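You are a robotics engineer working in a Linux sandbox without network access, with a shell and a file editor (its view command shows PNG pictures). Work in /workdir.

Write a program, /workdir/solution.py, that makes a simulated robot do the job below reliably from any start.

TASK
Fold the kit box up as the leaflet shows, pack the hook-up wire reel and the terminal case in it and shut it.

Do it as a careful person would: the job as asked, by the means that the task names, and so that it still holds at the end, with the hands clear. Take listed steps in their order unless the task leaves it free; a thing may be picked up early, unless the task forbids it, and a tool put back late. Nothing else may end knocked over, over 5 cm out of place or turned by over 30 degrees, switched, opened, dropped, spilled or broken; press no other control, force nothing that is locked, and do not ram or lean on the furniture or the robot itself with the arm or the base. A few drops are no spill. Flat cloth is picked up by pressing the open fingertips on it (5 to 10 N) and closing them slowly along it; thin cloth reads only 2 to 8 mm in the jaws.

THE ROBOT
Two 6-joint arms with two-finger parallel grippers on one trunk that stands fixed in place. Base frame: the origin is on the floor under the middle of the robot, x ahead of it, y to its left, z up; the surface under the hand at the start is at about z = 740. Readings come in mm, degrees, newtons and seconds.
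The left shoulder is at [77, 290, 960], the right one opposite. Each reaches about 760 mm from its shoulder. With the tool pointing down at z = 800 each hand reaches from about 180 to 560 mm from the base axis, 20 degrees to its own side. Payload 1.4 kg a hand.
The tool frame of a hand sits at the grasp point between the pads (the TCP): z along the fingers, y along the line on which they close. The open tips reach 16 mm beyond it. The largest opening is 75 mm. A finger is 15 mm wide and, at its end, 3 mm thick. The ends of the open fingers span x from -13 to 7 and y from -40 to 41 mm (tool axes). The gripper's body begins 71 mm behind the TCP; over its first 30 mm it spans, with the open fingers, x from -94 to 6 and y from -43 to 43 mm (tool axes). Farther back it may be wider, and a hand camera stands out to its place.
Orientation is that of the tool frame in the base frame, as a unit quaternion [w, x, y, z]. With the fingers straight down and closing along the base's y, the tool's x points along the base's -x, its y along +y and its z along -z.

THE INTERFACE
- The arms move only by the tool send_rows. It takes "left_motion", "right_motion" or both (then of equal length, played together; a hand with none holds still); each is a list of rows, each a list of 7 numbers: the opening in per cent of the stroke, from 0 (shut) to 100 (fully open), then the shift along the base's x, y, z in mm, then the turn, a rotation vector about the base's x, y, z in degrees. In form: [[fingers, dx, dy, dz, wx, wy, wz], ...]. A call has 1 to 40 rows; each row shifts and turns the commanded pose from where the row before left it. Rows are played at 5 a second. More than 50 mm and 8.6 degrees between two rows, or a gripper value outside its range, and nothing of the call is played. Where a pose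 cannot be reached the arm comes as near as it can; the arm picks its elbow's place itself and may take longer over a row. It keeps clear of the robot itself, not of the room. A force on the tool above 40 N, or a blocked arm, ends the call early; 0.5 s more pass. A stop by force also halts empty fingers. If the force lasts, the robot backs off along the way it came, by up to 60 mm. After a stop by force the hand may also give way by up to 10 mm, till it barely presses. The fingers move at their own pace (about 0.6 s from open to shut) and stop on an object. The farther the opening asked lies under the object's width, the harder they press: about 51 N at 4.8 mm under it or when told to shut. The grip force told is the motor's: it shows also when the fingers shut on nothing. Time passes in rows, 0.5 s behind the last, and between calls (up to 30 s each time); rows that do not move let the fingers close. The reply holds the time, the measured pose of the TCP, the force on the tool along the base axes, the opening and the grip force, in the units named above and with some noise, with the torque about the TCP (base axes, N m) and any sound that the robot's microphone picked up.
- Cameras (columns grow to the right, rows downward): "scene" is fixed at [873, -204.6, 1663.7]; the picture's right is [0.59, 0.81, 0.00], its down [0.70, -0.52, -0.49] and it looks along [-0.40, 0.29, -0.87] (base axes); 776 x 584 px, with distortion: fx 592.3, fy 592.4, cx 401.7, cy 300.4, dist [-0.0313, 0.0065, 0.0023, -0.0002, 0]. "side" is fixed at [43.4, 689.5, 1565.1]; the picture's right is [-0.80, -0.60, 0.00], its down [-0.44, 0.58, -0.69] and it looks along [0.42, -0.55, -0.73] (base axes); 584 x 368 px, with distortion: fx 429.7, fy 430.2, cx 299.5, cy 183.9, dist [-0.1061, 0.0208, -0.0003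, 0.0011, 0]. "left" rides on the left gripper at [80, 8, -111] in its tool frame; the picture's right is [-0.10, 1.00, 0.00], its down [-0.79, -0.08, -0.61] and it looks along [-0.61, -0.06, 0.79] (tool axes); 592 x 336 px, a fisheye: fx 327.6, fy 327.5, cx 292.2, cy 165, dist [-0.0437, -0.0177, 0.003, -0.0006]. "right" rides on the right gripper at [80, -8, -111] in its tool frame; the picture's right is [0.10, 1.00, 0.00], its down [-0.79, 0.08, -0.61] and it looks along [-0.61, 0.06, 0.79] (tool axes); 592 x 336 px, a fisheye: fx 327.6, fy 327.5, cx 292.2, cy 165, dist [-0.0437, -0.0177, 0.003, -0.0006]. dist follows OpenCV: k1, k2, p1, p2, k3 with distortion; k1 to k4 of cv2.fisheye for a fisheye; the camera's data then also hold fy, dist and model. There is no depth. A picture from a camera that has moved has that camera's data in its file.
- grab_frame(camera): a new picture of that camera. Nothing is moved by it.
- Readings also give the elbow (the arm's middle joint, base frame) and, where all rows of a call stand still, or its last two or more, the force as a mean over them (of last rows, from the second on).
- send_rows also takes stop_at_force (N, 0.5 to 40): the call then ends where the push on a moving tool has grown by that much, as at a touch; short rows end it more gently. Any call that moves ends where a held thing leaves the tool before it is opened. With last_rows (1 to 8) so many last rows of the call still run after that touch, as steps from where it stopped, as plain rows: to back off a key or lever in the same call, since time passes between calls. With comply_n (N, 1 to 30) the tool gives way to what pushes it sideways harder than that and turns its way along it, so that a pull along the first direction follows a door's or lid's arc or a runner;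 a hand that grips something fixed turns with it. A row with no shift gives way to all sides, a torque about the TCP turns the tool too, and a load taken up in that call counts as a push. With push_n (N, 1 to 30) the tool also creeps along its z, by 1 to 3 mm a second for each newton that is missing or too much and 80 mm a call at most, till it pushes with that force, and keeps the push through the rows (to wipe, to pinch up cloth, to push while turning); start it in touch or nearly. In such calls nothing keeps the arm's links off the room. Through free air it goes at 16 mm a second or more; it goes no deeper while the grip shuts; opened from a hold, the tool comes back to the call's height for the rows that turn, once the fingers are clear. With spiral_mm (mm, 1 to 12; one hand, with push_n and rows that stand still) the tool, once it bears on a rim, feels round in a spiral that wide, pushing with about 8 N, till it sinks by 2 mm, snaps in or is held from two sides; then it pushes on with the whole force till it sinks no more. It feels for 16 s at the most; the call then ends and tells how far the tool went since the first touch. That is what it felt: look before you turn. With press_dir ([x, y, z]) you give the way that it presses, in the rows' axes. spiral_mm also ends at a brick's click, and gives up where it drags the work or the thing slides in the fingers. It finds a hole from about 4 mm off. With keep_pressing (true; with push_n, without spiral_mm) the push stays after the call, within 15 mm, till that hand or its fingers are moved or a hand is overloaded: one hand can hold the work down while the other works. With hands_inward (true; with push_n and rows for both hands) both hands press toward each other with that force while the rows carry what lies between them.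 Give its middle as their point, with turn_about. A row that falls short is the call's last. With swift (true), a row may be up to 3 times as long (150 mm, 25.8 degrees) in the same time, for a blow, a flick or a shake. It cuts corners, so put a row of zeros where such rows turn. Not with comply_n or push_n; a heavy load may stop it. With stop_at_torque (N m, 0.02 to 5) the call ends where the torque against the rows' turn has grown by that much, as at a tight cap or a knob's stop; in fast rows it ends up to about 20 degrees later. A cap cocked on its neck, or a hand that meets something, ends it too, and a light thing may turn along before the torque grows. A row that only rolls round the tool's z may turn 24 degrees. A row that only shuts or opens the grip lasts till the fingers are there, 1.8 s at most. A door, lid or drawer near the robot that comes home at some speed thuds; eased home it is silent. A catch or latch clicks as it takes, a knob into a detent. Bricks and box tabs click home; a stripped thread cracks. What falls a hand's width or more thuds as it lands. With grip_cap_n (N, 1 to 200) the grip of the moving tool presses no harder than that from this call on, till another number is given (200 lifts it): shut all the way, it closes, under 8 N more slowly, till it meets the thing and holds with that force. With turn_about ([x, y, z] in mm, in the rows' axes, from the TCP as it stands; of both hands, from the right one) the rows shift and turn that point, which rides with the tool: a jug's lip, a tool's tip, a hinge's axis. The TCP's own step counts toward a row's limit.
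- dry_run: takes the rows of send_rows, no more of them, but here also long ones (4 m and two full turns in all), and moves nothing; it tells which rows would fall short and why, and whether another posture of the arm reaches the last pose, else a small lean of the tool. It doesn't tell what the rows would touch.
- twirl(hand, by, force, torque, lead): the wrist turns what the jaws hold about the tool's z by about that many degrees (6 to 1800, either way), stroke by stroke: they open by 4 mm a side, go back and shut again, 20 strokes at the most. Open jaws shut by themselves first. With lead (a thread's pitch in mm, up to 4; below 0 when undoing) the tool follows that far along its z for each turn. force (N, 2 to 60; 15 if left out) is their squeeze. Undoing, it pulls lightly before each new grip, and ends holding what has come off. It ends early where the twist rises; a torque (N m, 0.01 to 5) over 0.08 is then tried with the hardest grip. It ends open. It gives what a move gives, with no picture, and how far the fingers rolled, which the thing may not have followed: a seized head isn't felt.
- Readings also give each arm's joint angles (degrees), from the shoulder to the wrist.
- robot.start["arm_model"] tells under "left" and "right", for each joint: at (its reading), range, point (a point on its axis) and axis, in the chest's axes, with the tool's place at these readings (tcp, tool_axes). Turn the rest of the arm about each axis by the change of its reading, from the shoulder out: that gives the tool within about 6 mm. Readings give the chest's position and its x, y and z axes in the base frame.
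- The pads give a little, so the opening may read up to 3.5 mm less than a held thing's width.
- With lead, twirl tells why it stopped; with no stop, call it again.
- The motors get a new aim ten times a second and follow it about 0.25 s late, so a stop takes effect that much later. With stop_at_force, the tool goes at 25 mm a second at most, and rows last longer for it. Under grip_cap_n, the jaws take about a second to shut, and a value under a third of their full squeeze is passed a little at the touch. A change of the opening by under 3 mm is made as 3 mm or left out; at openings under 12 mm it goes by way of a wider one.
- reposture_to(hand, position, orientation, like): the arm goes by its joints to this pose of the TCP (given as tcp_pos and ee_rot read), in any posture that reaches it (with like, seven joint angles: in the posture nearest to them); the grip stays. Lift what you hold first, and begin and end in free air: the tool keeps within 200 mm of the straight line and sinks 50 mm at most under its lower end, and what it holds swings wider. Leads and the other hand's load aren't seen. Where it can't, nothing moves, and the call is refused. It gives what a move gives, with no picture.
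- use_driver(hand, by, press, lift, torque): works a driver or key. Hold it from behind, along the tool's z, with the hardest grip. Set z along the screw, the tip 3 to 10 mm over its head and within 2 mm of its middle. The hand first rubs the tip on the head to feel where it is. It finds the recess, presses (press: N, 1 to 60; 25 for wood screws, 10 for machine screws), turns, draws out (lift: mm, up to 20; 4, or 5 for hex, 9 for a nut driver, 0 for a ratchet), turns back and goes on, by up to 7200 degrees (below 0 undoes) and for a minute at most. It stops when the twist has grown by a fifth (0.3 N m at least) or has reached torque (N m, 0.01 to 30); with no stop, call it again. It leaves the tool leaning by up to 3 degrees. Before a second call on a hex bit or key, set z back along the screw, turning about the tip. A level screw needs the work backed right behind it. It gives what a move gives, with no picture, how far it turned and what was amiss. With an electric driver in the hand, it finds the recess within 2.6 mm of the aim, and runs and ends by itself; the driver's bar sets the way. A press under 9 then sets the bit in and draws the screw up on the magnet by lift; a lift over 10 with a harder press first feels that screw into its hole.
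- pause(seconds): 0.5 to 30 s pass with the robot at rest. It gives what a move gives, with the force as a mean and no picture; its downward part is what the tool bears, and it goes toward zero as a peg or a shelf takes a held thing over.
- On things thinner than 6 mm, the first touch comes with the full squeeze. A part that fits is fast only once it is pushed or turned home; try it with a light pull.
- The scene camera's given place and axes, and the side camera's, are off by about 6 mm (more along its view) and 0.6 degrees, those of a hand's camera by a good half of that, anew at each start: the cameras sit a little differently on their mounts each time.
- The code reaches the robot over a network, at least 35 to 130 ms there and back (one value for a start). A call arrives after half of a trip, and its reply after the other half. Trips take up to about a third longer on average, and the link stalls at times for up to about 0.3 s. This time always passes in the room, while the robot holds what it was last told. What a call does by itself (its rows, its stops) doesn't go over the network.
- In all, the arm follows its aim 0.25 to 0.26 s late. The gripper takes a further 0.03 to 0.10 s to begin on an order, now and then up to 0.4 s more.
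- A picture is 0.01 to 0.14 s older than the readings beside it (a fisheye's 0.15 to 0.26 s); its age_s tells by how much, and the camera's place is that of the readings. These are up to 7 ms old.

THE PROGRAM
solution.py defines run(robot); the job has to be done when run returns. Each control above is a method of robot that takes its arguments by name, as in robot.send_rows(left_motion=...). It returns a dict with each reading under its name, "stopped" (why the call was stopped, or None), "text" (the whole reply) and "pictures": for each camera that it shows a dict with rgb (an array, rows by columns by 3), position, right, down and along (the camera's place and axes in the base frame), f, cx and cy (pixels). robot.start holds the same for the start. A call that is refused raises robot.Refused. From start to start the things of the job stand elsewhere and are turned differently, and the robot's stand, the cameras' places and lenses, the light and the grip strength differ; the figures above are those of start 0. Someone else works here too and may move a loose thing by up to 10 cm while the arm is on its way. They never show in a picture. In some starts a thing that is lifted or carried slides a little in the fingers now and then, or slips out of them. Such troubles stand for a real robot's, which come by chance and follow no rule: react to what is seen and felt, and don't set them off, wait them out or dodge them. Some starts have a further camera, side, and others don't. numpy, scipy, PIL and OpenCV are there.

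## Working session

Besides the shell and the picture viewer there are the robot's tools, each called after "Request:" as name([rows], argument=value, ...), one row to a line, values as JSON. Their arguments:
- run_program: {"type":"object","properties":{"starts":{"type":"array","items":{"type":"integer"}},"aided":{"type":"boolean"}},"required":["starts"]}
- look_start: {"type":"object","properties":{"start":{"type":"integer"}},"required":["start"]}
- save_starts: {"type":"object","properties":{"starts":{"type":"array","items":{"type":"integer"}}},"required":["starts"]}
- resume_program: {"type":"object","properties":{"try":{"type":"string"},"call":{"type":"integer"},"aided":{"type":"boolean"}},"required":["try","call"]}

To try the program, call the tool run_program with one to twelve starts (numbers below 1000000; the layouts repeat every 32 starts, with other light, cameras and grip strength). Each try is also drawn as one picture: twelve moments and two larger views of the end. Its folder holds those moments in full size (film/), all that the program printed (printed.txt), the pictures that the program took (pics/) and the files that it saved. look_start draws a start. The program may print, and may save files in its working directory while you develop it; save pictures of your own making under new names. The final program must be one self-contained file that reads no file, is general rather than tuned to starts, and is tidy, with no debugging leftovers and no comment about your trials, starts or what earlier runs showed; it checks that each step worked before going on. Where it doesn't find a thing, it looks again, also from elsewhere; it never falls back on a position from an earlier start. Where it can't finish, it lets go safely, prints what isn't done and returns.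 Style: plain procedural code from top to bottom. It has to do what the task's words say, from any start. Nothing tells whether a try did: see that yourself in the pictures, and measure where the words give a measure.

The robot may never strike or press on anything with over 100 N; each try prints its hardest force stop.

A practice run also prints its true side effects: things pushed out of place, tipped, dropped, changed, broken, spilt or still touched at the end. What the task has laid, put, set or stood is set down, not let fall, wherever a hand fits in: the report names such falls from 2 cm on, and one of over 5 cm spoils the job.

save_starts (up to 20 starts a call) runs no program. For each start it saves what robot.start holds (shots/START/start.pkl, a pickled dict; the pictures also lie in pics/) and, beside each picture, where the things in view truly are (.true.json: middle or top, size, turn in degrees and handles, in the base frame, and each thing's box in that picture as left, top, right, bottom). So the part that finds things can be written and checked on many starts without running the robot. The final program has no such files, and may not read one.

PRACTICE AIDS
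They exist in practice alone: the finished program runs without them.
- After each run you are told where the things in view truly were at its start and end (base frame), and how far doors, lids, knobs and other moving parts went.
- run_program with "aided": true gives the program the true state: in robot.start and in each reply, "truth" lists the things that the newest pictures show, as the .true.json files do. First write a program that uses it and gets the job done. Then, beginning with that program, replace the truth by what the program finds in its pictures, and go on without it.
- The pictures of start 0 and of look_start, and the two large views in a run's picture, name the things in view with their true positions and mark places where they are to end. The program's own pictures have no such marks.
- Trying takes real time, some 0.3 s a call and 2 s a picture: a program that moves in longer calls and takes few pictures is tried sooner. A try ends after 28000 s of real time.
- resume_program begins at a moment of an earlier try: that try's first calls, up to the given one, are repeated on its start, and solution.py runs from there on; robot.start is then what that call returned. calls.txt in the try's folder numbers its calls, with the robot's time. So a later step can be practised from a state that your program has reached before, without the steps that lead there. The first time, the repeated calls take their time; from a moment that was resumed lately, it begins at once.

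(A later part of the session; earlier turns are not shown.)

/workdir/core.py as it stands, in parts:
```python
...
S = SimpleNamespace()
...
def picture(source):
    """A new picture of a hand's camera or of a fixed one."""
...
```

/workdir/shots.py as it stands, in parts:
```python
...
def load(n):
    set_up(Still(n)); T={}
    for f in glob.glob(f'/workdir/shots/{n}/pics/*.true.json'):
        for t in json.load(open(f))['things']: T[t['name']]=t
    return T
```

```bash
cd /workdir && cat exp.py
```

```text
import task
from task import *
from dev import show, truth, say, keep, D, use_truth
def off(h):
    q=read_joints(h); qc=inverse(h,*S.arm[h].sent,q)[0]; p,R=read_pose(h)
    say('      dq',qc-q,'dp',np.linalg.norm(S.arm[h].sent[0]-S.arm[h].sent[1]@TIP-p+R@TIP).round(),'dR',np.linalg.norm(turn_of(S.arm[h].sent[1]@R.T)).round(1))
def st(h,tag,*w,cam='scene',**k):
    task.move({h:list(w)},rest=1,**k); task.probe(tag)

def tip_tray(h, end, angle, back):
    out = 90 - fold(part(h, "side"))
    R = ry(-back) @ lean(out=out)
    grip, crease = vec(42 * end, 81.5 + 14 * sin(out), 14), vec(66.6 * end, 81.5, 1.5)
    def tipped(a, width=0, force=0, torque=0, height=0):
        Q = ry(a * end)
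        lever, F = Q @ (grip - crease), vec(0, 0, -force)
        return way(crease + lever + [0, height * sin(out), height], Q @ R, width, F, torque=np.cross(-lever / 1000, F) + [0, end * torque, 0], side=h)
    task.move({h: [tipped(0, 26, height=110), tipped(0, 26, height=50)]}, spin=8, rest=1)
    task.move({h: [tipped(0, 26)]}, speed=10)
    task.move({h: [tipped(0)]}, rest=4)
    task.probe('pinched')
    st(h,'10',tipped(0,0,10), tipped(10,0,10,.3),spin=4)
    for a in range(25,angle+1,20):
        st(h,str(a),tipped(a-7,0,10,.3), tipped(a,0,10,.3),spin=4)
    st(h,'back',*[tipped(a,0,3) for a in np.linspace(angle,0,7)],spin=5)
    st(h,'open',tipped(0),tipped(0,26),tipped(0,26),tipped(0,26,height=10),tipped(0,26,height=110))
def tip_front():
    task.move({LEFT:[park(LEFT)]})
    tip_tray(RIGHT,-1,45,-12)

def shift_tray(h, to):
    out = 90 - fold(part(h, "side"))
    R = lean(out=out, back=10)
    def at(width, height=0):
        return way(vec(0, 81.5 + (20 + height) * sin(out), 20 + height), R, width, side=h)
    task.move({h: [at(26, 100), at(26, 50)]}, spin=8)
    task.move({h: [at(26)]}, speed=10)
    task.move({h: [at(0)]}, rest=4)
    w=[at(0,3)]; S.x[BOX]=to
    task.move({h: w+[at(0,3),at(0)]}, speed=6,rest=1)
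    task.move({h: [at(26),at(26),at(26,10),at(26,100)]},rest=1)
    doubt_box(2,1); task.look(h)
def shift(): shift_tray(RIGHT,vec(452,0,0))

def on_inner(wall, top, inner, r):
    a = np.cumsum([wall, top, inner])
    normal = vec(sin(a[2]), 0, cos(a[2]))
    return vec(-66.6 - cos(a) @ [48, 6.9, r], 22, 1.5 + sin(a) @ [48, 6.9, r]) - 1.5 * normal, normal

def roll():
    h = LEFT
    start = fold("front wall")
    def tip(wall, top, inner, force, width=52, gap=0):
        slope = wall + top + inner
        tilt = np.interp(slope, [20, 60, 170, 240], [14, 22, 18, 3])
        point, normal = on_inner(wall, top, inner, 30)
        if slope < 85:
            point = on_inner(wall, top, inner, 44.5)[0] + 14.5 * vec(sin(tilt - 17), 0, -cos(tilt - 17))
        radial = vec(-normal[2], 0, normal[0])
        back = np.interp(slope, [160, 200], [3, 0])
        return way(point - [back + gap, 0, -2 * (slope > 130)], ry(-tilt) @ ACROSS, width,
                   force * (normal - radial * np.interp(slope, [20, 65], [1.1, 0])), finger=1, side=h)
    p, *rest = tip(start, 0, 0, 0, 14, gap=8)
    task.move({h: [way(vec(-120, 60, 120), ACROSS, 14, side=h)]}, spin=8)
    press_base(-h, force=20)
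    task.move({h: [(p + [0, 0, 60], *rest), (p, *rest)]}, speed=15)
    for stage in ([(start, 0, 0, 0, 14), (start+10, 4, 4, 1.3, 14), (45, 8, 8, 2.3, 14), (60, 8, 8, 2.3, 14), (75, 8, 8, 2.4, 14), (88, 8, 8, 2.7, 26)], [(90, 15, 10, 4.2, 38), (90, 35, 12, 4.2)], [(90, 55, 12, 4.2), (90, 75, 12, 4.2)],
                  [(90, 92, 14, 4.5)], [(90, 93, 30, 4.5, 48)], [(90, 93, 50, 4.5, 40)]):
        task.move({h: [tip(*a) for a in stage]}, speed=5, rest=1)
        task.probe(str(stage[-1]))
    lift_off(-h)
    task.move({-h: [park(-h)]})
def lock():
    h = LEFT
    def jaws(width, z=14, mid=None, down=0):
        return way(vec(-68.5 + width / 2 if mid is None else mid, 10, z), lean(roll=90), width, (0, 0, -down), side=h)
    task.move({h: [jaws(38, 24, down=2), jaws(36, 14, down=2)]}, speed=4, spin=4, rest=1); task.probe("deep")
    task.move({h: [jaws(24, down=2), jaws(16, down=2), jaws(0, mid=-63)]}, speed=2, rest=4)
    task.probe("squeezed")
    task.move({h: [jaws(0, mid=-63)]}, rest=4, grip_cap_n=18)
    task.probe("capped")
    for d in (10,20,30):
        task.move({h: [jaws(0, mid=-63, down=d)]}, rest=3)
        task.probe(f"down{d}")
    task.move({h: [jaws(0, 10, mid=-63)]}, rest=2, grip_cap_n=200)
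    task.move({h: [jaws(30, 10, mid=-63)]}, rest=2)
    task.move({h: [jaws(30, 110, mid=-63)]}, rest=1)
    task.probe("free")

def click():
    h = LEFT
    def tip(z, down=0):
        return way(vec(-61, 0, z), DOWN, 0, (0, 0, -down), side=h)
    task.move({h: [tip(110), tip(65)]}, spin=8)
    task.move({h: [tip(53)]}, speed=4)
    for d in (10,18,26,33):
        task.move({h: [tip(52, d)]}, rest=2); show('',h); truth('left')
    task.move({h: [tip(52), tip(110)]}, rest=1); truth('left')


def on_lid(h, name, spot, R, wall, lid, tab, width, force=(0, 0, 0), bend=0, tilt=0, off=0, finger=0):
    """A waypoint that rides on a wing or the flap; spot and R are given for the flat blank's left half."""
    k, angles = PARTS.index(name), np.zeros(len(PARTS))
    angles[[PARTS.index("back wall"), PARTS.index("lid"), k]] = wall, lid, tab
    Rs, ts = panel_frames(angles)
    R = Rs[k] @ ry(90) @ R
    return way(ts[k] + Rs[k] @ spot - off * R[:, 2], R, width, force, finger, bend * Rs[k] @ CREASE_AXIS[k] - [0, tilt, 0], side=h)

def on_wing(h, wall, lid, wing, width, **load):
    return on_lid(h, "left lid wing", vec(198, 102, 0), lean(out=38, roll=90), wall, lid, wing, width, **load)

def at_side(h, width, height=0, down=0):
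    return way(vec(-28, 81.5, 24 + height), lean(back=20), width, (0, 0, -down), side=h)

def raise_back():
    h = RIGHT
    for k in NAME: resync(k)
    task.move({h: [park(h)], -h: [at_side(-h, 26, 100)]}, spin=8)
    task.move({-h: [at_side(-h, 26, 45)]}, rest=1); task.look(-h)
    task.move({-h: [at_side(-h, 26)]}, speed=10)
    task.move({-h: [at_side(-h, 0)]}, rest=4)
    lifted = at_side(-h, 0, 15)
    S.x[BOX] = 410, 0, 0
    task.move({-h: [lifted, at_side(-h, 0, 48)]}, speed=10, rest=1)
    task.probe('lifted')
    def hook(wall, push, width=45, off=0, height=0):
        slope = wall + 3 * push
        R = rz(np.interp(slope, [0, 45, 90], [30, 20, 0])) @ lean(out=np.interp(slope, [0, 45, 90], [120, 85, 45]), roll=90)
        p, *rest = on_lid(h, "left lid wing", vec(200, 117, -1.5), R, wall, 3 * push, 2 * push, width, push * vec(-sin(slope), 0, cos(slope)), off=off - 18, finger=1)
        return (p + [0, 0, height], *rest)
    task.move({h: [hook(0, 0, off=40, height=110), hook(0, 0, off=35, height=48)]}, spin=8)
    task.move({h: [hook(0, 0, height=36)]}, speed=10, rest=1)
    task.probe('under')
    task.move({h: [hook(5, 1.5, height=26), hook(14, 2.6)], -h: [at_side(-h, 0, 26), at_side(-h, 0)]}, speed=6)
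    task.move({-h: [at_side(-h, 0, down=10)]}, rest=1)
    task.probe('down')
    for w in (45, 70, 90):
        task.move({h: [hook(w - 14, 2), hook(w - 7, 2), hook(w, 2)]}, speed=12, rest=1)
        task.probe(str(w))
    task.move({h: [on_wing(h, 90, 2, 0, 10, finger=1, force=(-2, 0, 0)), on_wing(h, 90, 2, 0, 0, force=(-1, 0, -2))]}, rest=4)
    task.probe('pinched')
    task.move({-h: [at_side(-h, 0), at_side(-h, 26), at_side(-h, 26), at_side(-h, 26, 10), way(vec(-50, 130, 150), lean(out=15, back=15), 50)]}, rest=1)
    expect("back wall", 88, 3); expect("lid", 2, 3); doubt_box(3, 2)
    task.look(-h, WIDE); task.probe('held')

WALL, LID = 50, 46

def clamp(h, wall, lid, wing, push=0, spare=0, off=0, width=None):
    """The near fingertip on a wing's outer face and the far finger behind the lid."""
    tip = vec(114.5 + 72, 77 + 29 * cos(wing) + 4 * sin(wing), 29 * sin(wing) - 1.5 * cos(wing))
    width = max(0, tip[2] + 1.5 + spare) if width is None else width
    return on_lid(h, "lid", tip, lean(out=68, roll=90), wall, lid, lid, width, (0, -push, 0), off=off, finger=-1)

def fold_wing(h, held):
    arc = np.linspace(0, 131, 10)[1:]
    task.move({h: [on_wing(h, WALL, LID, a, 0, force=(1, 0, -1.5), bend=0.16) for a in arc], -h: [held(force=(-1, 0, -1.5))] * len(arc)}, spin=6, rest=1)
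    task.probe('twisted')
    S.robot.pause(seconds=6)
    task.move({h: [on_wing(h, WALL, LID, a, 0) for a in (115, 96, 78)], -h: [held()] * 3}, spin=6)
    task.move({h: [on_wing(h, WALL, LID, 78, 24, off=d) for d in (0, 0, 45)]}, speed=15)
    task.move({h: [clamp(h, WALL, LID, 55, spare=10, off=40), clamp(h, WALL, LID, 70, spare=7, off=10)]}, spin=8, rest=1)
    task.probe('regrip')
    for stage in ([(78, 0.5, 7), (90, 2, 5)], [(110, 3.5, 3), (125, 2.5, 0)], [(140, 1.5, 0), (155, 0.5, 0)]):
        task.move({h: [clamp(h, WALL, LID, *s) for s in stage], -h: [held(force=(0, -s[1], -1.5)) for s in stage]}, speed=5, rest=1)
        task.probe(str(stage[-1]))
    task.move({h: [clamp(h, WALL, LID, 170, width=8), clamp(h, WALL, LID, 176, width=0)], -h: [held()] * 2}, rest=4)
    task.probe('squeezed')

def fold_wings():
    h = LEFT
    task.move({h: [way(vec(40, 190, 190), lean(out=38, roll=90), 50), on_wing(h, 88, 2, 0, 50, off=55)]}, spin=8)
    task.move({h: [on_wing(h, 88, 2, 0, 50)]}, speed=12)
    task.move({h: [on_wing(h, 88, 2, 0, 0)]}, rest=4)
    task.probe('both')
    for stages in (((80, 15), (70, 35)), ((64, 55), (58, 76))):
        task.move({h: [on_wing(h, *s, 0, 0, force=(0.3, 0, -3.5), tilt=0.1) for s in stages] for h in NAME}, speed=10, spin=5, rest=1)
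        task.probe(str(stages[-1]))
    S.robot.pause(seconds=6)
    task.move({h: [on_wing(h, WALL, a, 0, 0) for a in (60, LID)] for h in NAME}, speed=10, spin=5, rest=1)
    task.probe('rest')
    fold_wing(LEFT, lambda force=(0, 0, -1.5): on_wing(RIGHT, WALL, LID, -6, 0, force=force))
    fold_wing(RIGHT, lambda force=(0, 0, -1.5): clamp(LEFT, WALL, LID, 176, -force[1], width=0))

def unclamp(h):
    task.move({h: [clamp(h, WALL, LID, a, spare=3) for a in (160, 140, 120, 100)] + [clamp(h, WALL, LID, 95, spare=14, off=d) for d in (10, 60)]}, speed=10, rest=1)

def fold_flap():
    h = LEFT
    unclamp(h); task.probe('unclamped')
    def flap(share, angle, width=0, **load):
        return on_lid(h, "lid flap", vec(250, 32, 0), lean(out=50, roll=90), WALL, LID - 18 * share, angle, width, **load)
    def lid(share):
        return clamp(-h, WALL, LID - 18 * share, 176, width=0)
    task.move({h: [flap(0, 0, 50, off=90), flap(0, 0, 50, off=50)]}, spin=8)
    task.move({h: [flap(0, 0, 50)]}, speed=12)
    task.move({h: [flap(0, 0)]}, rest=4)
    task.probe('flap pinched')
    task.move({h: [flap(t, 90 * t, bend=0.22) for t in np.linspace(0, 1, 7)[1:]], -h: [lid(t) for t in np.linspace(0, 1, 7)[1:]]}, spin=5, rest=1)
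    task.probe('90')
    S.robot.pause(seconds=6)
    task.move({h: [flap(0.5, 70), flap(0, 52)], -h: [lid(0.5), lid(0)]}, spin=5)
    task.move({h: [flap(0, 52, 30, off=d) for d in (0, 0, 0, 70)]}, speed=15, rest=1)
    unclamp(-h)
    for p, a in (("back wall", 52), ("lid", 44), ("left lid wing", 100), ("right lid wing", 100), ("lid flap", 52)): expect(p, a, 6)
    task.probe('free')
    task.move({h: [way(vec(-40, 130, 200), lean(out=10, back=25), 75, side=h)] for h in NAME}, spin=8, rest=1)
    doubt_box(5, 3)
    for h in NAME: task.look(h, WIDE)

def resync(h):
    p, R = S.arm[h].sent
    x, y, z, w = Rotation.from_matrix(R).as_quat()
    S.reply = S.robot.reposture_to(hand=NAME[h], position=(p - R @ TIP).tolist(), orientation=[w, x, y, z], like=S.reply[NAME[h] + "_joint angles"])
def sync():
    for h in NAME:
        resync(h); show('sync', h)
    truth('scene', 'side', 'left', 'right'); use_truth(True)

def lid_point(wall, lid, flap, along, down=0):
    """A point on the outer face of the lid or, with down, of its flap; and the direction into that face."""
    a = np.cumsum([wall, lid, flap])
    slope = a[2] if down else a[1]
    normal = vec(-sin(slope), 0, cos(slope))
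    return vec(66.6 + cos(a) @ [48, along, down], 0, 1.5 + sin(a) @ [48, along, down]) - 1.5 * normal, normal

def bracket(wall, lid, forward=0, down=0, gap=0, aside=0, shift=0):
    """The open right hand with one finger behind the back wall and the other on the lid."""
    on_top, normal = lid_point(wall, lid, 0, 37)
    rear = vec(66.6 + 48 * cos(wall) + 5.5, 18, 48 * sin(wall) - 3.5)
    front = on_top - 4.5 * normal + [0, 1, 0]
    y = unit(rear - front)
    z = unit([0, y[2], -y[1]])
    push, press = forward * vec(-1, -0.15, 0), down * normal
    return way((rear + front) / 2 + [gap + shift, aside, 0], np.c_[np.cross(y, z), y, z], min(75, np.linalg.norm(rear - front)), push + press,
               torque=np.cross((rear - front) / 2000, push - press), side=RIGHT)

def lower_lid():
    h = LEFT
    wall0, lid0 = fold("back wall"), fold("lid")
    def hold(down=0, height=0):
        return way(vec(-63 - height, 0, 54 + height), ry(-38) @ lean(out=20, roll=90), 0, (0, 0, -down))
    task.move({h: [hold(height=50), hold(height=10)], -h: [way(vec(60, 170, 130), lean(out=50), 60, side=-h), bracket(wall0, lid0, gap=20, aside=110)]}, spin=8)
    task.move({h: [hold(), hold(8)]}, speed=5)
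    task.move({-h: [bracket(wall0, lid0, gap=14)]}, rest=1); task.probe('behind')
    for stage in ([(wall0, lid0), (58, lid0, 1.2), (72, lid0, 1.7)], [(82, lid0, 2), (90, lid0 + 2, 2.5)], [(88, 55, 1, 1.3)], [(86, 58, 0, 1.6)]):
        task.move({-h: [bracket(*s) for s in stage]}, speed=6, rest=1); task.probe(str(stage[-1]))
    expect("back wall", 85, 3); expect("lid", 60, 5); doubt_box(3, 2)
    task.move({h: [hold(), hold(height=25), way(vec(-80, 110, 110), lean(out=35, back=20, roll=50), 75)]}, spin=8, rest=1)
    task.look(h, WIDE)

def tuck_flap():
    h = LEFT
    truth('scene'); use_truth(True)
    flap0 = fold("lid flap")
    R = ry(-15) @ lean(out=40, roll=90)
    def sweep(flap, force=0, gap=0, height=0):
        edge = lid_point(86, 68, flap, 123, 40)[0]
        return way(edge + [-3.5 - gap, 3, height - 6], R, 0, force * vec(1, -0.15, -0.25))
    task.move({h: [sweep(flap0, gap=30, height=30), sweep(flap0, gap=12)], -h: [bracket(86, 62, 0, 2), bracket(86, 68, 0, 2.3)]}, spin=8, rest=1); task.probe('ready')
    for stage in ([(flap0, 0), (62, 2), (75, 2.8)], [(90, 3.7), (104, 4.5)]):
        task.move({h: [sweep(*s) for s in stage], -h: [bracket(86, 68, s[1], 2.3) for s in stage]}, speed=4, rest=1)
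        task.probe(str(stage[-1]))
    for lid, down in ((74, 8), (80, 10)):
        task.move({h: [sweep(102, 4.3)], -h: [bracket(87, lid, 4.3, down)]}, speed=3, spin=2, rest=1)
        task.probe(f'lid {lid}')
    task.move({h: [sweep(102, gap=14, height=2), sweep(102, gap=40, height=30)], -h: [bracket(87, 80, 0, 8)] * 2}, speed=10, rest=1); task.probe('off')
    task.move({-h: [bracket(89, 90, 0, 13)]}, speed=3, spin=2, rest=2); task.probe('pressed')
    S.robot.pause(seconds=6)
    task.move({-h: [bracket(89, 90), bracket(89, 80, gap=10)]}, rest=2); task.probe('end')
    lift_off(-h); task.probe('free')
    task.move({h: [park(h)] for h in NAME})
    S.robot.pause(seconds=25); truth('scene', 'side')

def bracket(wall, lid, forward=0, down=0, gap=0, aside=0, s=46):
    """The open right hand with one finger behind the back wall and the other on the lid."""
    on_top, normal = lid_point(wall, lid, 0, s)
    rear = vec(66.6 + 42 * cos(wall) + 5.5, 20, 44 * sin(wall) - 2)
    front = on_top - 4.5 * normal + [0, 1, 0]
    y = unit(rear - front)
    z = unit([0, y[2], -y[1]])
    push, press = forward * vec(-1, -0.15, 0), down * normal
    return way((rear + front) / 2 + [gap, aside, 0], np.c_[np.cross(y, z), y, z], min(75, np.linalg.norm(rear - front)), push + press,
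               torque=np.cross((rear - front) / 2000, push - press), side=RIGHT)

def lower_lid():
    h = LEFT
    wall0, lid0 = fold("back wall"), fold("lid")
    def stop(push=0, gap=0, height=0):
        return way(vec(-70.5 - gap, -10, 30 + height), ry(-43) @ lean(out=15, roll=90), 0, (push, 0, 0))
    task.move({h: [stop(gap=16, height=70), stop(gap=12)], -h: [way(vec(60, 170, 130), lean(out=50), 60, side=-h), bracket(wall0, lid0, gap=20, aside=110, s=37)]}, spin=8)
    task.move({h: [stop()], -h: [bracket(wall0, lid0, gap=14, s=37)]}, speed=15, rest=1); task.probe('behind')
    for stage in ([(wall0, lid0, 0, 0, 37), (58, lid0, 1.3, 0, 37), (72, lid0, 2, 0, 40)], [(82, lid0, 2.6, 0, 44), (88, lid0 + 2, 3, 0, 46)], [(87, 56, 2, 0.9, 54)], [(85, 66, 0.5, 1.2, 56)]):
        task.move({-h: [bracket(*s[:4], s=s[4]) for s in stage], h: [stop(s[2] + 0.4 * s[3]) for s in stage]}, speed=6, rest=1); task.probe(str(stage[-1]))
    task.move({h: [stop(), stop(gap=8)], -h: [bracket(85, 66, 0, 1.2, s=56)] * 2}, speed=4, rest=1); task.probe('let go')
    S.robot.pause(seconds=3); task.probe('waited')
    task.move({h: [stop(gap=18, height=25)]}, rest=1)

def tuck_flap():
    h = LEFT
    R = ry(-15) @ lean(out=40, roll=90)
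    task.move({h: [way(vec(-105, 4, 75), R, 0)]}, spin=8, rest=1)
    expect("back wall", 87, 3); expect("lid", 66, 6); expect("lid flap", 50, 2); doubt_box(3, 3)
    task.look(h, WIDE); task.look(-h); truth('scene'); use_truth(True)
    wall, lid0, flap0 = fold("back wall"), fold("lid"), fold("lid flap")
    def sweep(flap, force=0, gap=0, height=0):
        edge = lid_point(wall, np.interp(flap, [60, 90], [lid0, 155 - wall]), flap, 123, 40)[0]
        return way(edge + [-3.5 - gap, 8, height - 6], R, 0, force * vec(1, -0.15, np.interp(flap, [60, 90], [-0.2, -0.05])))
    task.move({h: [sweep(flap0, gap=12)]}, spin=8, rest=1); task.probe('ready')
    for stage in ([(flap0, 0), (58, 1.2), (66, 1.8), (75, 2.5), (90, 3.5), (108, 4.5)],):
        task.move({h: [sweep(*s) for s in stage], -h: [bracket(85, 66, 0.8 * s[1], 1.2, s=56 - 2.2 * s[1]) for s in stage]}, speed=4, rest=1)
        task.probe(str(stage[-1]))
    S.robot.pause(seconds=5)
    back = [(95, 2.4), (80, 1.1), (66, 0)]
    task.move({h: [sweep(*s) for s in back] + [sweep(66, gap=12)], -h: [bracket(85, 66, 0.8 * s[1], 1.2, s=50) for s in back + [(0, 0)]]}, speed=6, rest=1); task.probe('set')

def tuck_face():
    h = LEFT
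    R = ry(-35) @ lean(out=30, roll=90)
    truth('scene'); use_truth(True)
    wall, lid0, flap0 = fold("back wall"), fold("lid"), fold("lid flap")
    def press(flap, lid, force=0, gap=0):
        point, normal = lid_point(wall, lid, flap, 123, 25)
        down = np.interp(flap, [65, 95], [25, 12])
        return way(point - (3.5 + gap) * normal + [0, 8, 0], R, 0, force * vec(cos(down), -0.15, -sin(down)))
    task.move({h: [press(flap0, lid0, gap=25), press(flap0, lid0, gap=8)]}, speed=10, rest=1); task.probe('ready')
    high = 157 - wall
    for stage in ([(flap0, lid0, 0), (flap0 + 10, lid0, 2)], [(90, high, 3.8)], [(104, high, 5.3)], [(104, high + 7, 5.3)]):
        task.move({h: [press(*s) for s in stage], -h: [bracket(85, s[1], 0.8 * s[2], 1.2 + 0.3 * (s[1] - high) * (s[1] > high), s=46) for s in stage]}, speed=4, rest=1)
        task.probe(str(stage[-1]))
    task.move({h: [press(100, high + 7), press(100, high + 7, gap=25)], -h: [bracket(87, 80, 0, 5)] * 2}, speed=6, rest=1); task.probe('off')
    task.move({-h: [bracket(89, 90, 0, 9)]}, speed=3, spin=2, rest=2); task.probe('pressed')
    task.move({h: [way(vec(-60, 8, 80), R, 0), way(vec(-48, 8, 62), R, 0), way(vec(-48, 8, 53), R, 0, (0, 0, -4))]}, speed=8, rest=2); task.probe('front pressed')
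    task.move({h: [way(vec(-48, 8, 53), R, 0, (0, 0, -10))]}, speed=8, rest=2); task.probe('front pressed')
    S.robot.pause(seconds=6)
    task.move({-h: [bracket(89, 90), bracket(89, 80, gap=10)]}, rest=2); task.probe('end')
    lift_off(-h); lift_off(h); task.probe('free')
    task.move({h: [park(h)] for h in NAME})
    S.robot.pause(seconds=25); truth('scene', 'side')
```

```bash
cd /workdir; cat shots.py td.py fk.py fake.py clear.py last.sh; ls shots | tr '\n' ' '; cat shots/0/pics/000_scene.true.json | head -c 3000
```

```text
import pickle,json,glob
from core import *
np.set_printoptions(precision=1,suppress=True,linewidth=200)
class Still:
    def __init__(s,n): s.start=pickle.load(open(f'/workdir/shots/{n}/start.pkl','rb'))
    def grab_frame(s,camera): return s.start
def load(n):
    set_up(Still(n)); T={}
    for f in glob.glob(f'/workdir/shots/{n}/pics/*.true.json'):
        for t in json.load(open(f))['things']: T[t['name']]=t
    return T
from shots import *
def top(cam,z,x0=100,x1=900,y0=-550,y1=650,cell=2):
    X,Y=np.meshgrid(np.arange(x0,x1,cell),np.arange(y0,y1,cell),indexing='ij')
    eye,axes=camera_in_room(cam,S.x); L=(np.dstack([X,Y,np.full(X.shape,z)])-eye)@axes
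    px=np.float32(lens(cam,L)); px[L[...,2]<0.35*np.linalg.norm(L,axis=2)]=-9
    return cv2.remap(cam['rgb'],px,None,cv2.INTER_LINEAR)[::-1,::-1]
if __name__=='__main__':
    import collections; N=collections.Counter(); ims=[]
    for n in range(32):
        T=load(n); N.update(k for k in T if 'kit box' not in k)
        im=np.ascontiguousarray(top(picture('side' if n%1==1 else 'scene'),741,cell=5)[...,::-1])
        for x in (300,400,500,600): cv2.line(im,(0,(900-x)//5),(240,(900-x)//5),(0,0,0) if x!=500 else (0,0,255),1)
        for y in (0,200,300,400): cv2.line(im,((650-y)//5,0),((650-y)//5,160),(0,0,0) if y!=300 else (0,0,255),1)
        cv2.putText(im,str(n),(210,14),0,.5,(0,255,255),1); ims.append(im)
    print(N); cv2.imwrite('v.png',np.vstack([np.hstack(ims[i:i+8]) for i in range(0,32,8)]))
"""python3 fk.py state name... : offline check of functions in exp.py"""
import sys,fake,task,exp,os
from core import *
fake.install('all' if os.environ.get('V') else True); fake.preset(fake.STATE.get(sys.argv[1],{}))
exp.truth=exp.show=lambda *a,**k:None; exp.move=task.move; exp.look=task.look; exp.read_joints=task.read_joints
task.move({h:[task.park(h)] for h in NAME})
exec(os.environ.get('X',''),vars(exp))
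for n in sys.argv[2:]: (getattr(exp,n))()
"""offline check of reach and clearance: python3 fake.py first_step [last_step]"""
import sys,pickle,traceback,os
import core,task,clear
from core import *
np.set_printoptions(precision=0,suppress=True,linewidth=200)
class Fake:
    start=pickle.load(open('/workdir/shots/0/start.pkl','rb'))
    def send_rows(s,**kw): return s.start
    pause=reposture_to=send_rows
LOG=[]; CM={}
def install(verbose=True,offs=None):
    set_up(Fake()); S.x[BOX]=task.BENCH
    if offs is not None: S.x[:30]=offs
    core.read_joints=task.read_joints=lambda h: S.arm[h].q
    task.look=lambda *a,**k: None; task.find_fingertips=lambda c: True
    for h in NAME: CM[h]=S.arm[h].q
    rows0,move0=core.rows_to,core.move
    def rows(h,*a):
        r=rows0(h,*a); CM[h]=inverse(h,*S.arm[h].sent,S.arm[h].q)[0]; LOG.append((h,dict(CM),{k:(S.arm[k].q.copy(),S.arm[k].width) for k in NAME})); return r
    def move(paths,**kw):
        LOG.clear(); fr=sys._getframe(1); r=move0(paths,**kw); g=(999,); lim=(999,); low=(999,); box=(999,); plat=(999,)
        o,B=box_frame(); Rs,ts=panel_frames(S.x[FOLD])
        for h,cm,tr in LOG[::-3]+LOG[-2:]:
            C={k:clear.cloud(k,cm[k],tr[k][1]) for k in NAME}; g=min(g,clear.gap(C[1],C[-1]))
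            c=C[h]; d=np.hypot(np.maximum(c[:,0]-150,0),np.maximum(c[:,2]-850,0))-c[:,3]+20*(c[:,4]>=2); plat=min(plat,(round(d.min()),clear.PART[int(c[d.argmin(),4])]))
            m=np.minimum(cm[h]-S.arm[h].range[:,0],S.arm[h].range[:,1]-cm[h]); lim=min(lim,(round(m.min()),NAME[h][0],int(m.argmin())+1))
            T=clear.cloud(h,tr[h][0],tr[h][1]); T=T[T[:,4]>0]; z=T[:,2]-T[:,3]-TABLE; low=min(low,(round(z.min()),clear.PART[int(T[z.argmin(),4])]))
            X=(T[:,:3]-o)@B
            for k,H in enumerate(HULLS):
                L=(X-ts[k])@Rs[k]; d=np.hypot(np.maximum((L[:,:2]@H[:,:2].T-H[:,2]).max(1),0),L[:,2])-T[:,3]-1.5
                box=min(box,(round(d.min()),clear.PART[int(T[d.argmin(),4])],PARTS[k]))
        if verbose=='all' or g[0]<45 or lim[0]<15 or low[0]<25 or box[0]<10 or plat[0]<50: print(f'{fr.f_code.co_name}:{fr.f_lineno} gap',g,'lim',lim,'low',low,'box',box,'plat',plat)
        return r
    core.rows_to=rows; task.move=move
STATE={'fold_ears':{'side':84},'raise_front':{'side':84,'ear':72},'raise_back':{'side':90,'front ear':90,'back ear':85,'front wall':90,'wall top':90,'inner wall':90}}
def preset(d):
    for k,a in d.items():
        for p in PARTS:
            if p==k or (p.endswith(k) and k in('side','ear','front ear','back ear','wing')): expect(p,a,1)
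if __name__=='__main__':
    install('all' if os.environ.get('V') else True); preset(STATE.get(sys.argv[1],{}))
    task.move({h:[task.park(h)] for h in NAME})
    exec(os.environ.get('X',''),vars(task))
    for n in sys.argv[1:]: getattr(task,n)()
from core import *
from scipy.spatial import cKDTree
def grid(x,y,z,s=8):
    g=[np.linspace(a,b,max(2,int((b-a)/s)+1)) for a,b in (x,y,z)]; P=np.stack(np.meshgrid(*g),-1).reshape(-1,3)
    on=np.any([np.isclose(P[:,i],a)|np.isclose(P[:,i],b) for i,(a,b) in enumerate((x,y,z))],0); return P[on]
def finger(w):
    P=[]
    for d in np.arange(0,88,4.):
        lo=max(-94,-5.5-0.76*d-0.25*max(0,d-20)); th=3+0.28*d
        for x in np.linspace(lo,6,max(2,int((6-lo)/6))):
            t=3+(th-3)*min(1,(x-lo)/25)
            for sg in (1,-1): P+=[(x,sg*w/2,16-d),(x,sg*min(w/2+t,max(43,w/2+12)),16-d)]
    return np.array(P)
BODY=grid((-94,6),(-43,43),(-101,-71))
def cloud(h,q,w,pose=None):
    t,R,P,A=joint_frames(h,q)
    L=[(finger(w),0,0),(BODY,0,1),(np.array([(-44,0,z) for z in (-115,-130,-150)]),33,2),(np.array([(80,8*h,-111)])+np.outer([0,8],[.61,0,-.79]),20,3),(np.linspace((0,0,-140),(80,8*h,-125),10),6,4)]
    out=[np.c_[X@R.T+t,np.full(len(X),r),np.full(len(X),k)] for X,r,k in L]
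    for a,b,r,k in ((P[5],P[4],36,5),(P[4],P[3],38,6),(P[3],P[2],36,7)):
        X=np.linspace(a,b,8 if k<7 else 20); out.append(np.c_[X,np.full(len(X),r),np.full(len(X),k)])
    for i,k in ((3,6),(4,5)):
        X=P[i]+np.outer([-15,15],A[i]); out.append(np.c_[X,np.full(2,36),np.full(2,k)])
    return np.vstack(out)
PART=['finger','body','motor','cam','stick','w5','w4','fore']
def gap(A,B):
    best=(1e9,)
    for k in np.unique(B[:,4]):
        b=B[B[:,4]==k]; d,_=cKDTree(b[:,:3]).query(A[:,:3]); d=d-A[:,3]-b[0,3]; i=d.argmin()
        best=min(best,(round(d[i]),PART[int(A[i,4])],PART[int(k)]))
    return best
if __name__=='__main__':
    import pickle,re,collections
    G=collections.defaultdict(list)
    for run,n in (('014',37),('015',15)):
        out,S.arm=pickle.load(open(f'runs/{run}_start0/dry.pkl','rb'))
        for P,t in out:
            if 'other arm' not in t: continue
            k=int(re.search(r'row (\d+)',t).group(1)); C={}
            for h in NAME:
                (a,b,e),w=P[h]; C[h]=cloud(h,inverse(h,b[0]+(e[0]-b[0])*(k-2.4)/n,b[1],S.arm[h].q)[0],w)
            g=gap(C[1],C[-1]); G[tuple(sorted(g[1:]))].append(g[0])
    for k,v in sorted(G.items()): print(k,len(v),np.percentile(v,[0,25,50,75,100]))
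#!/bin/bash
d=/workdir/runs/$(ls /workdir/runs | tail -1); echo $d; python3 -c "
import sys,re
t=open('$d/out.txt').read().replace('\n      T',' T'); t=re.sub(r'\[ +','[',t); t=re.sub(r' +',' ',t)
print('\n'.join(l[:${1:-250}] for l in t.split('\n')))"
0 1 10 11 12 13 14 15 16 17 18 19 2 20 21 22 23 24 25 26 27 28 29 3 30 31 4 5 6 7 8 9 {"time_s": 0.0, "things": [{"name": "kit box", "centre": [400.0, -46.0, 741.0], "size": [163.0, 133.0, 3.0], "yaw": -103.0, "tilt": 0, "foot_top_z": [740.0, 743.0], "box": [259, 279, 373, 375]}, {"name": "hook-up wire reel", "centre": [387.0, -248.0, 749.0], "size": [52.0, 52.0, 18.0], "yaw": -128.0, "tilt": 0, "foot_top_z": [740.0, 758.0], "box": [191, 365, 225, 398]}, {"name": "kit box inside", "top": [401.0, -46.0, 743.0], "size": [136.0, 96.0], "yaw": -103.0}, {"name": "terminal case", "centre": [378.0, 189.0, 749.0], "size": [58.0, 40.0, 18.0], "yaw": -97.0, "tilt": 0, "foot_top_z": [740.0, 758.0], "box": [395, 232, 432, 265]}, {"name": "kit box right front ear", "centre": [287.0, -129.0, 741.0], "handles": [[265.0, -120.0, 741.0]], "moves": "turns", "axis": [0.22, 0.98, 0.0], "pivot": [315.0, -136.0, 741.0], "now": -0.0, "shut_open": [90.0, 0.0], "box": [229, 287, 258, 322]}, {"name": "kit box left front ear", "centre": [333.0, 77.0, 741.0], "handles": [[308.0, 73.0, 741.0]], "moves": "turns", "axis": [0.22, 0.98, 0.0], "pivot": [361.0, 71.0, 741.0], "now": -0.0, "shut_open": [90.0, 0.0], "box": [335, 249, 368, 280]}, {"name": "kit box right side", "centre": [377.0, -149.0, 741.0], "moves": "turns", "axis": [-0.98, 0.22, 0.0], "pivot": [382.0, -126.0, 741.0], "now": -0.0, "shut_open": [90.0, 0.0], "box": [234, 312, 283, 384]}, {"name": "kit box front wall", "centre": [311.0, -26.0, 741.0], "moves": "turns", "axis": [0.22, 0.98, 0.0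], "pivot": [335.0, -31.0, 741.0], "now": -0.0, "shut_open": [90.0, 0.0], "box": [251, 259, 345, 311]}, {"name": "kit box wall top", "centre": [284.0, -20.0, 741.0], "moves": "turns", "axis": [0.22, 0.98, 0.0], "pivot": [288.0, -21.0, 741.0], "now": -0.0, "shut_open": [90.0, 0.0], "box": [252, 257, 334, 289]}, {"name": "kit box inner wall", "centre": [258.0, -14.0, 741.0], "handles": [[243.0, -11.0, 741.0]], "moves": "turns", "axis": [0.22, 0.98, 0.0], "pivot": [281.0, -20.0, 741.0], "now": 0.0, "shut_open": [90.0, 0.0], "box": [246, 239, 332, 286]}, {"name": "kit box left side", "centre": [423.0, 57.0, 741.0], "moves": "turns", "axis": [0.98, -0.22, 0.0], "pivot": [418.0, 34.0, 741.0], "now": -0.0, "shut_open": [90.0, 0.0], "box": [345, 271, 397, 337]}, {"name": "kit box right back ear", "centre": [465.0, -169.0, 741.0], "handles": [[486.0, -169.0, 741.0]], "moves": "turns", "axis": [-0.22, -0.98, 0.0], "pivot": [438.0, -163.0, 741.0], "now": 0.0, "shut_open": [90.0, 0.0], "box": [256, 373, 291, 409]}, {"name": "kit box back wall", "centre": [488.0, -66.0, 741.0], "moves": "turns", "axis": [-0.22, -0.98, 0.0], "pivot": [465.0, -60.0, 741.0], "now": -0.0, "shut_open": [90.0, 0.0], "box": [283, 339, 383, 399]}, {"name": "kit box left back ear", "centre": [511.0, 37.0, 741.0], "handles": [[529.0, 23.0, 741.0]], "moves": "turns", "axis": [-0.22, -0.98, 0.0], "pivot": [485.0, 44.0, 741.0], "now": 0.0, "shut_open": [90.0, 0.0], "box": [374, 327, 403, 363]}, {"name": "kit box right lid wing", "centre": [554.0, -178.0, 7
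```

View /workdir/start0/pics/000_scene.png

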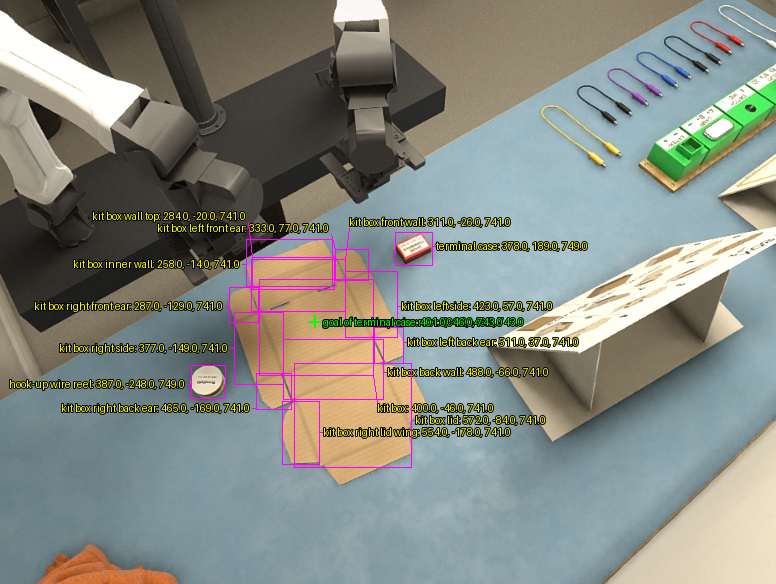

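```bash
cd /workdir && python3 td.py && python3 -c "
from shots import *
for n in range(32):
    T=load(n); b=T['kit box']; c=picture('scene'); s=picture('side')
    print(n,b['centre'][:2],b['yaw']+90,'reel',T['hook-up wire reel']['centre'][:2],'case',T['terminal case']['centre'][:2],T['terminal case']['yaw'],'scene',c['eye'].round(),c['rgb'].shape[:2],'side',s['eye'].round(), 'chest',S.robot.start['chest position'])
"
```

```text
Counter({'hook-up wire reel': 32, 'terminal case': 32, 'orange workshop t-shirt': 5, 'yellow plug': 2, 'yellow patch lead': 2, 'black plug': 1})
0 [400.0, -46.0] -13.0 reel [387.0, -248.0] case [378.0, 189.0] -97.0 scene [ 873. -205. 1664.] (584, 776) side [  43.  690. 1565.] chest [-0.1, 0.2, 960.1]
1 [411.0, -123.0] -34.0 reel [291.0, -289.0] case [315.0, 158.0] -100.0 scene [ 618.  582. 1669.] (584, 776) side [-529.  997. 2015.] chest [-0.1, -0.2, 959.9]
2 [427.0, -41.0] 26.0 reel [312.0, -229.0] case [331.0, 216.0] -89.0 scene [ -37.  733. 1494.] (584, 776) side [ 808. -459. 1494.] chest [-0.0, 0.1, 959.8]
3 [396.0, 21.0] 16.0 reel [307.0, -210.0] case [303.0, 244.0] -55.0 scene [  36.  773. 1540.] (584, 776) side [-229. 1270. 2036.] chest [0.0, 0.1, 959.9]
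4 [457.0, -38.0] -17.0 reel [452.0, -239.0] case [416.0, 273.0] -70.0 scene [ 265.  711. 1674.] (584, 776) side [-445. 1177. 1947.] chest [0.1, -0.0, 960.1]
5 [433.0, 45.0] -13.0 reel [353.0, -128.0] case [318.0, 271.0] -81.0 scene [ 181.  868. 1563.] (584, 776) side [ 812. 1067. 1794.] chest [-0.1, 0.1, 960.0]
6 [322.0, -133.0] -5.0 reel [344.0, -319.0] case [335.0, 183.0] -63.0 scene [ 112.  778. 1478.] (584, 776) side [ 720. -372. 1686.] chest [0.0, -0.2, 960.0]
7 [488.0, -53.0] -25.0 reel [367.0, -246.0] case [396.0, 218.0] -96.0 scene [  84.  619. 1590.] (584, 776) side [ 618.  954. 1842.] chest [-0.0, -0.1, 959.9]
8 [358.0, -81.0] 5.0 reel [370.0, -334.0] case [393.0, 171.0] -74.0 scene [ 158.  763. 1515.] (584, 776) side [ -38. 1319. 1978.] chest [0.2, 0.0, 960.0]
9 [466.0, 83.0] -19.0 reel [391.0, -109.0] case [397.0, 383.0] -88.0 scene [  52.  781. 1541.] (584, 776) side [-260. 1286. 2000.] chest [0.1, 0.1, 959.8]
10 [432.0, 89.0] 35.0 reel [287.0, -124.0] case [299.0, 383.0] -73.0 scene [   6.  876. 1517.] (584, 776) side [ 762. 1556. 1913.] chest [0.1, -0.1, 960.2]
11 [335.0, -8.0] -26.0 reel [314.0, -240.0] case [296.0, 277.0] -117.0 scene [ 689. -496. 1721.] (584, 776) side [-350.  419. 2002.] chest [-0.0, 0.0, 960.0]
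12 [443.0, -77.0] 11.0 reel [390.0, -268.0] case [394.0, 233.0] -106.0 scene [ 822.  714. 1528.] (584, 776) side [ 171. 1364. 2020.] chest [0.1, 0.0, 959.9]
13 [452.0, -3.0] 26.0 reel [389.0, -223.0] case [405.0, 258.0] -104.0 scene [  90.  686. 1609.] (584, 776) side [ 781. -362. 1609.] chest [-0.0, 0.2, 960.2]
14 [489.0, 126.0] 20.0 reel [389.0, -149.0] case [351.0, 279.0] -111.0 scene [  86.  760. 1460.] (584, 776) side [ 695.  804. 1459.] chest [-0.0, -0.0, 960.0]
15 [420.0, -47.0] -16.0 reel [369.0, -232.0] case [379.0, 193.0] -117.0 scene [ 121. 1091. 1705.] (584, 776) side [ -87. 1771. 2256.] chest [-0.0, 0.1, 960.1]
16 [353.0, 162.0] -9.0 reel [313.0, -76.0] case [327.0, 367.0] -81.0 scene [ -92. -358. 1719.] (584, 776) side [-107. 1152. 1785.] chest [0.2, -0.2, 960.1]
17 [465.0, -31.0] -20.0 reel [380.0, -242.0] case [358.0, 195.0] -75.0 scene [   1.  751. 1451.] (584, 776) side [ 866. -521. 1429.] chest [-0.0, -0.0, 960.0]
18 [414.0, -38.0] -13.0 reel [304.0, -292.0] case [326.0, 179.0] -86.0 scene [-446. -558. 1629.] (584, 776) side [-466. 1172. 1857.] chest [-0.0, 0.0, 960.0]
19 [436.0, -34.0] 9.0 reel [320.0, -275.0] case [303.0, 196.0] -104.0 scene [-433. 1034. 2068.] (584, 776) side [ 821.  941. 1798.] chest [-0.0, -0.0, 960.1]
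20 [452.0, -39.0] 16.0 reel [367.0, -229.0] case [364.0, 194.0] -82.0 scene [-160. 1032. 1598.] (584, 776) side [ 611.  885. 1415.] chest [-0.3, 0.0, 959.9]
21 [377.0, -117.0] 34.0 reel [311.0, -328.0] case [310.0, 181.0] -100.0 scene [ 719. -524. 1598.] (584, 776) side [-620.  685. 2138.] chest [0.0, 0.0, 960.1]
22 [358.0, 83.0] -16.0 reel [303.0, -191.0] case [343.0, 294.0] -91.0 scene [ 118.  893. 1427.] (584, 776) side [ -69. 1492. 1837.] chest [0.0, 0.1, 959.9]
23 [440.0, -22.0] -27.0 reel [419.0, -236.0] case [441.0, 265.0] -66.0 scene [  28.  744. 1423.] (584, 776) side [ 874.  741. 1423.] chest [0.2, 0.2, 959.9]
24 [358.0, 115.0] -17.0 reel [303.0, -188.0] case [301.0, 315.0] -85.0 scene [  -6.  804. 1529.] (584, 776) side [ 811.  738. 1529.] chest [0.0, -0.0, 960.1]
25 [444.0, 25.0] -25.0 reel [361.0, -179.0] case [386.0, 272.0] -109.0 scene [-729. 1394. 2292.] (584, 776) side [ -72.  677. 1507.] chest [0.1, 0.1, 959.9]
26 [413.0, 110.0] 1.0 reel [328.0, -179.0] case [303.0, 286.0] -80.0 scene [ 145.  994. 1409.] (584, 776) side [   8. 1460. 2015.] chest [0.1, 0.0, 960.0]
27 [397.0, -43.0] 40.0 reel [379.0, -276.0] case [382.0, 205.0] -96.0 scene [ 178.  854. 1388.] (584, 776) side [ 788.  781. 1388.] chest [0.1, 0.1, 959.9]
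28 [363.0, -56.0] -10.0 reel [360.0, -267.0] case [391.0, 222.0] -119.0 scene [ 821.  755. 1371.] (584, 776) side [-555.  678. 1543.] chest [-0.1, 0.1, 960.1]
29 [343.0, 55.0] -25.0 reel [337.0, -143.0] case [302.0, 286.0] -77.0 scene [  -5.  788. 1485.] (584, 776) side [ 700. 1094. 1687.] chest [0.0, -0.1, 960.1]
30 [344.0, 39.0] -32.0 reel [293.0, -147.0] case [292.0, 307.0] -122.0 scene [ -72.  847. 1479.] (584, 776) side [-384. 1347. 1943.] chest [0.1, -0.1, 960.2]
31 [424.0, 14.0] -13.0 reel [290.0, -246.0] case [311.0, 224.0] -86.0 scene [ 265. 1099. 1717.] (584, 776) side [ 180. 1828. 2240.] chest [0.1, 0.1, 960.0]
```

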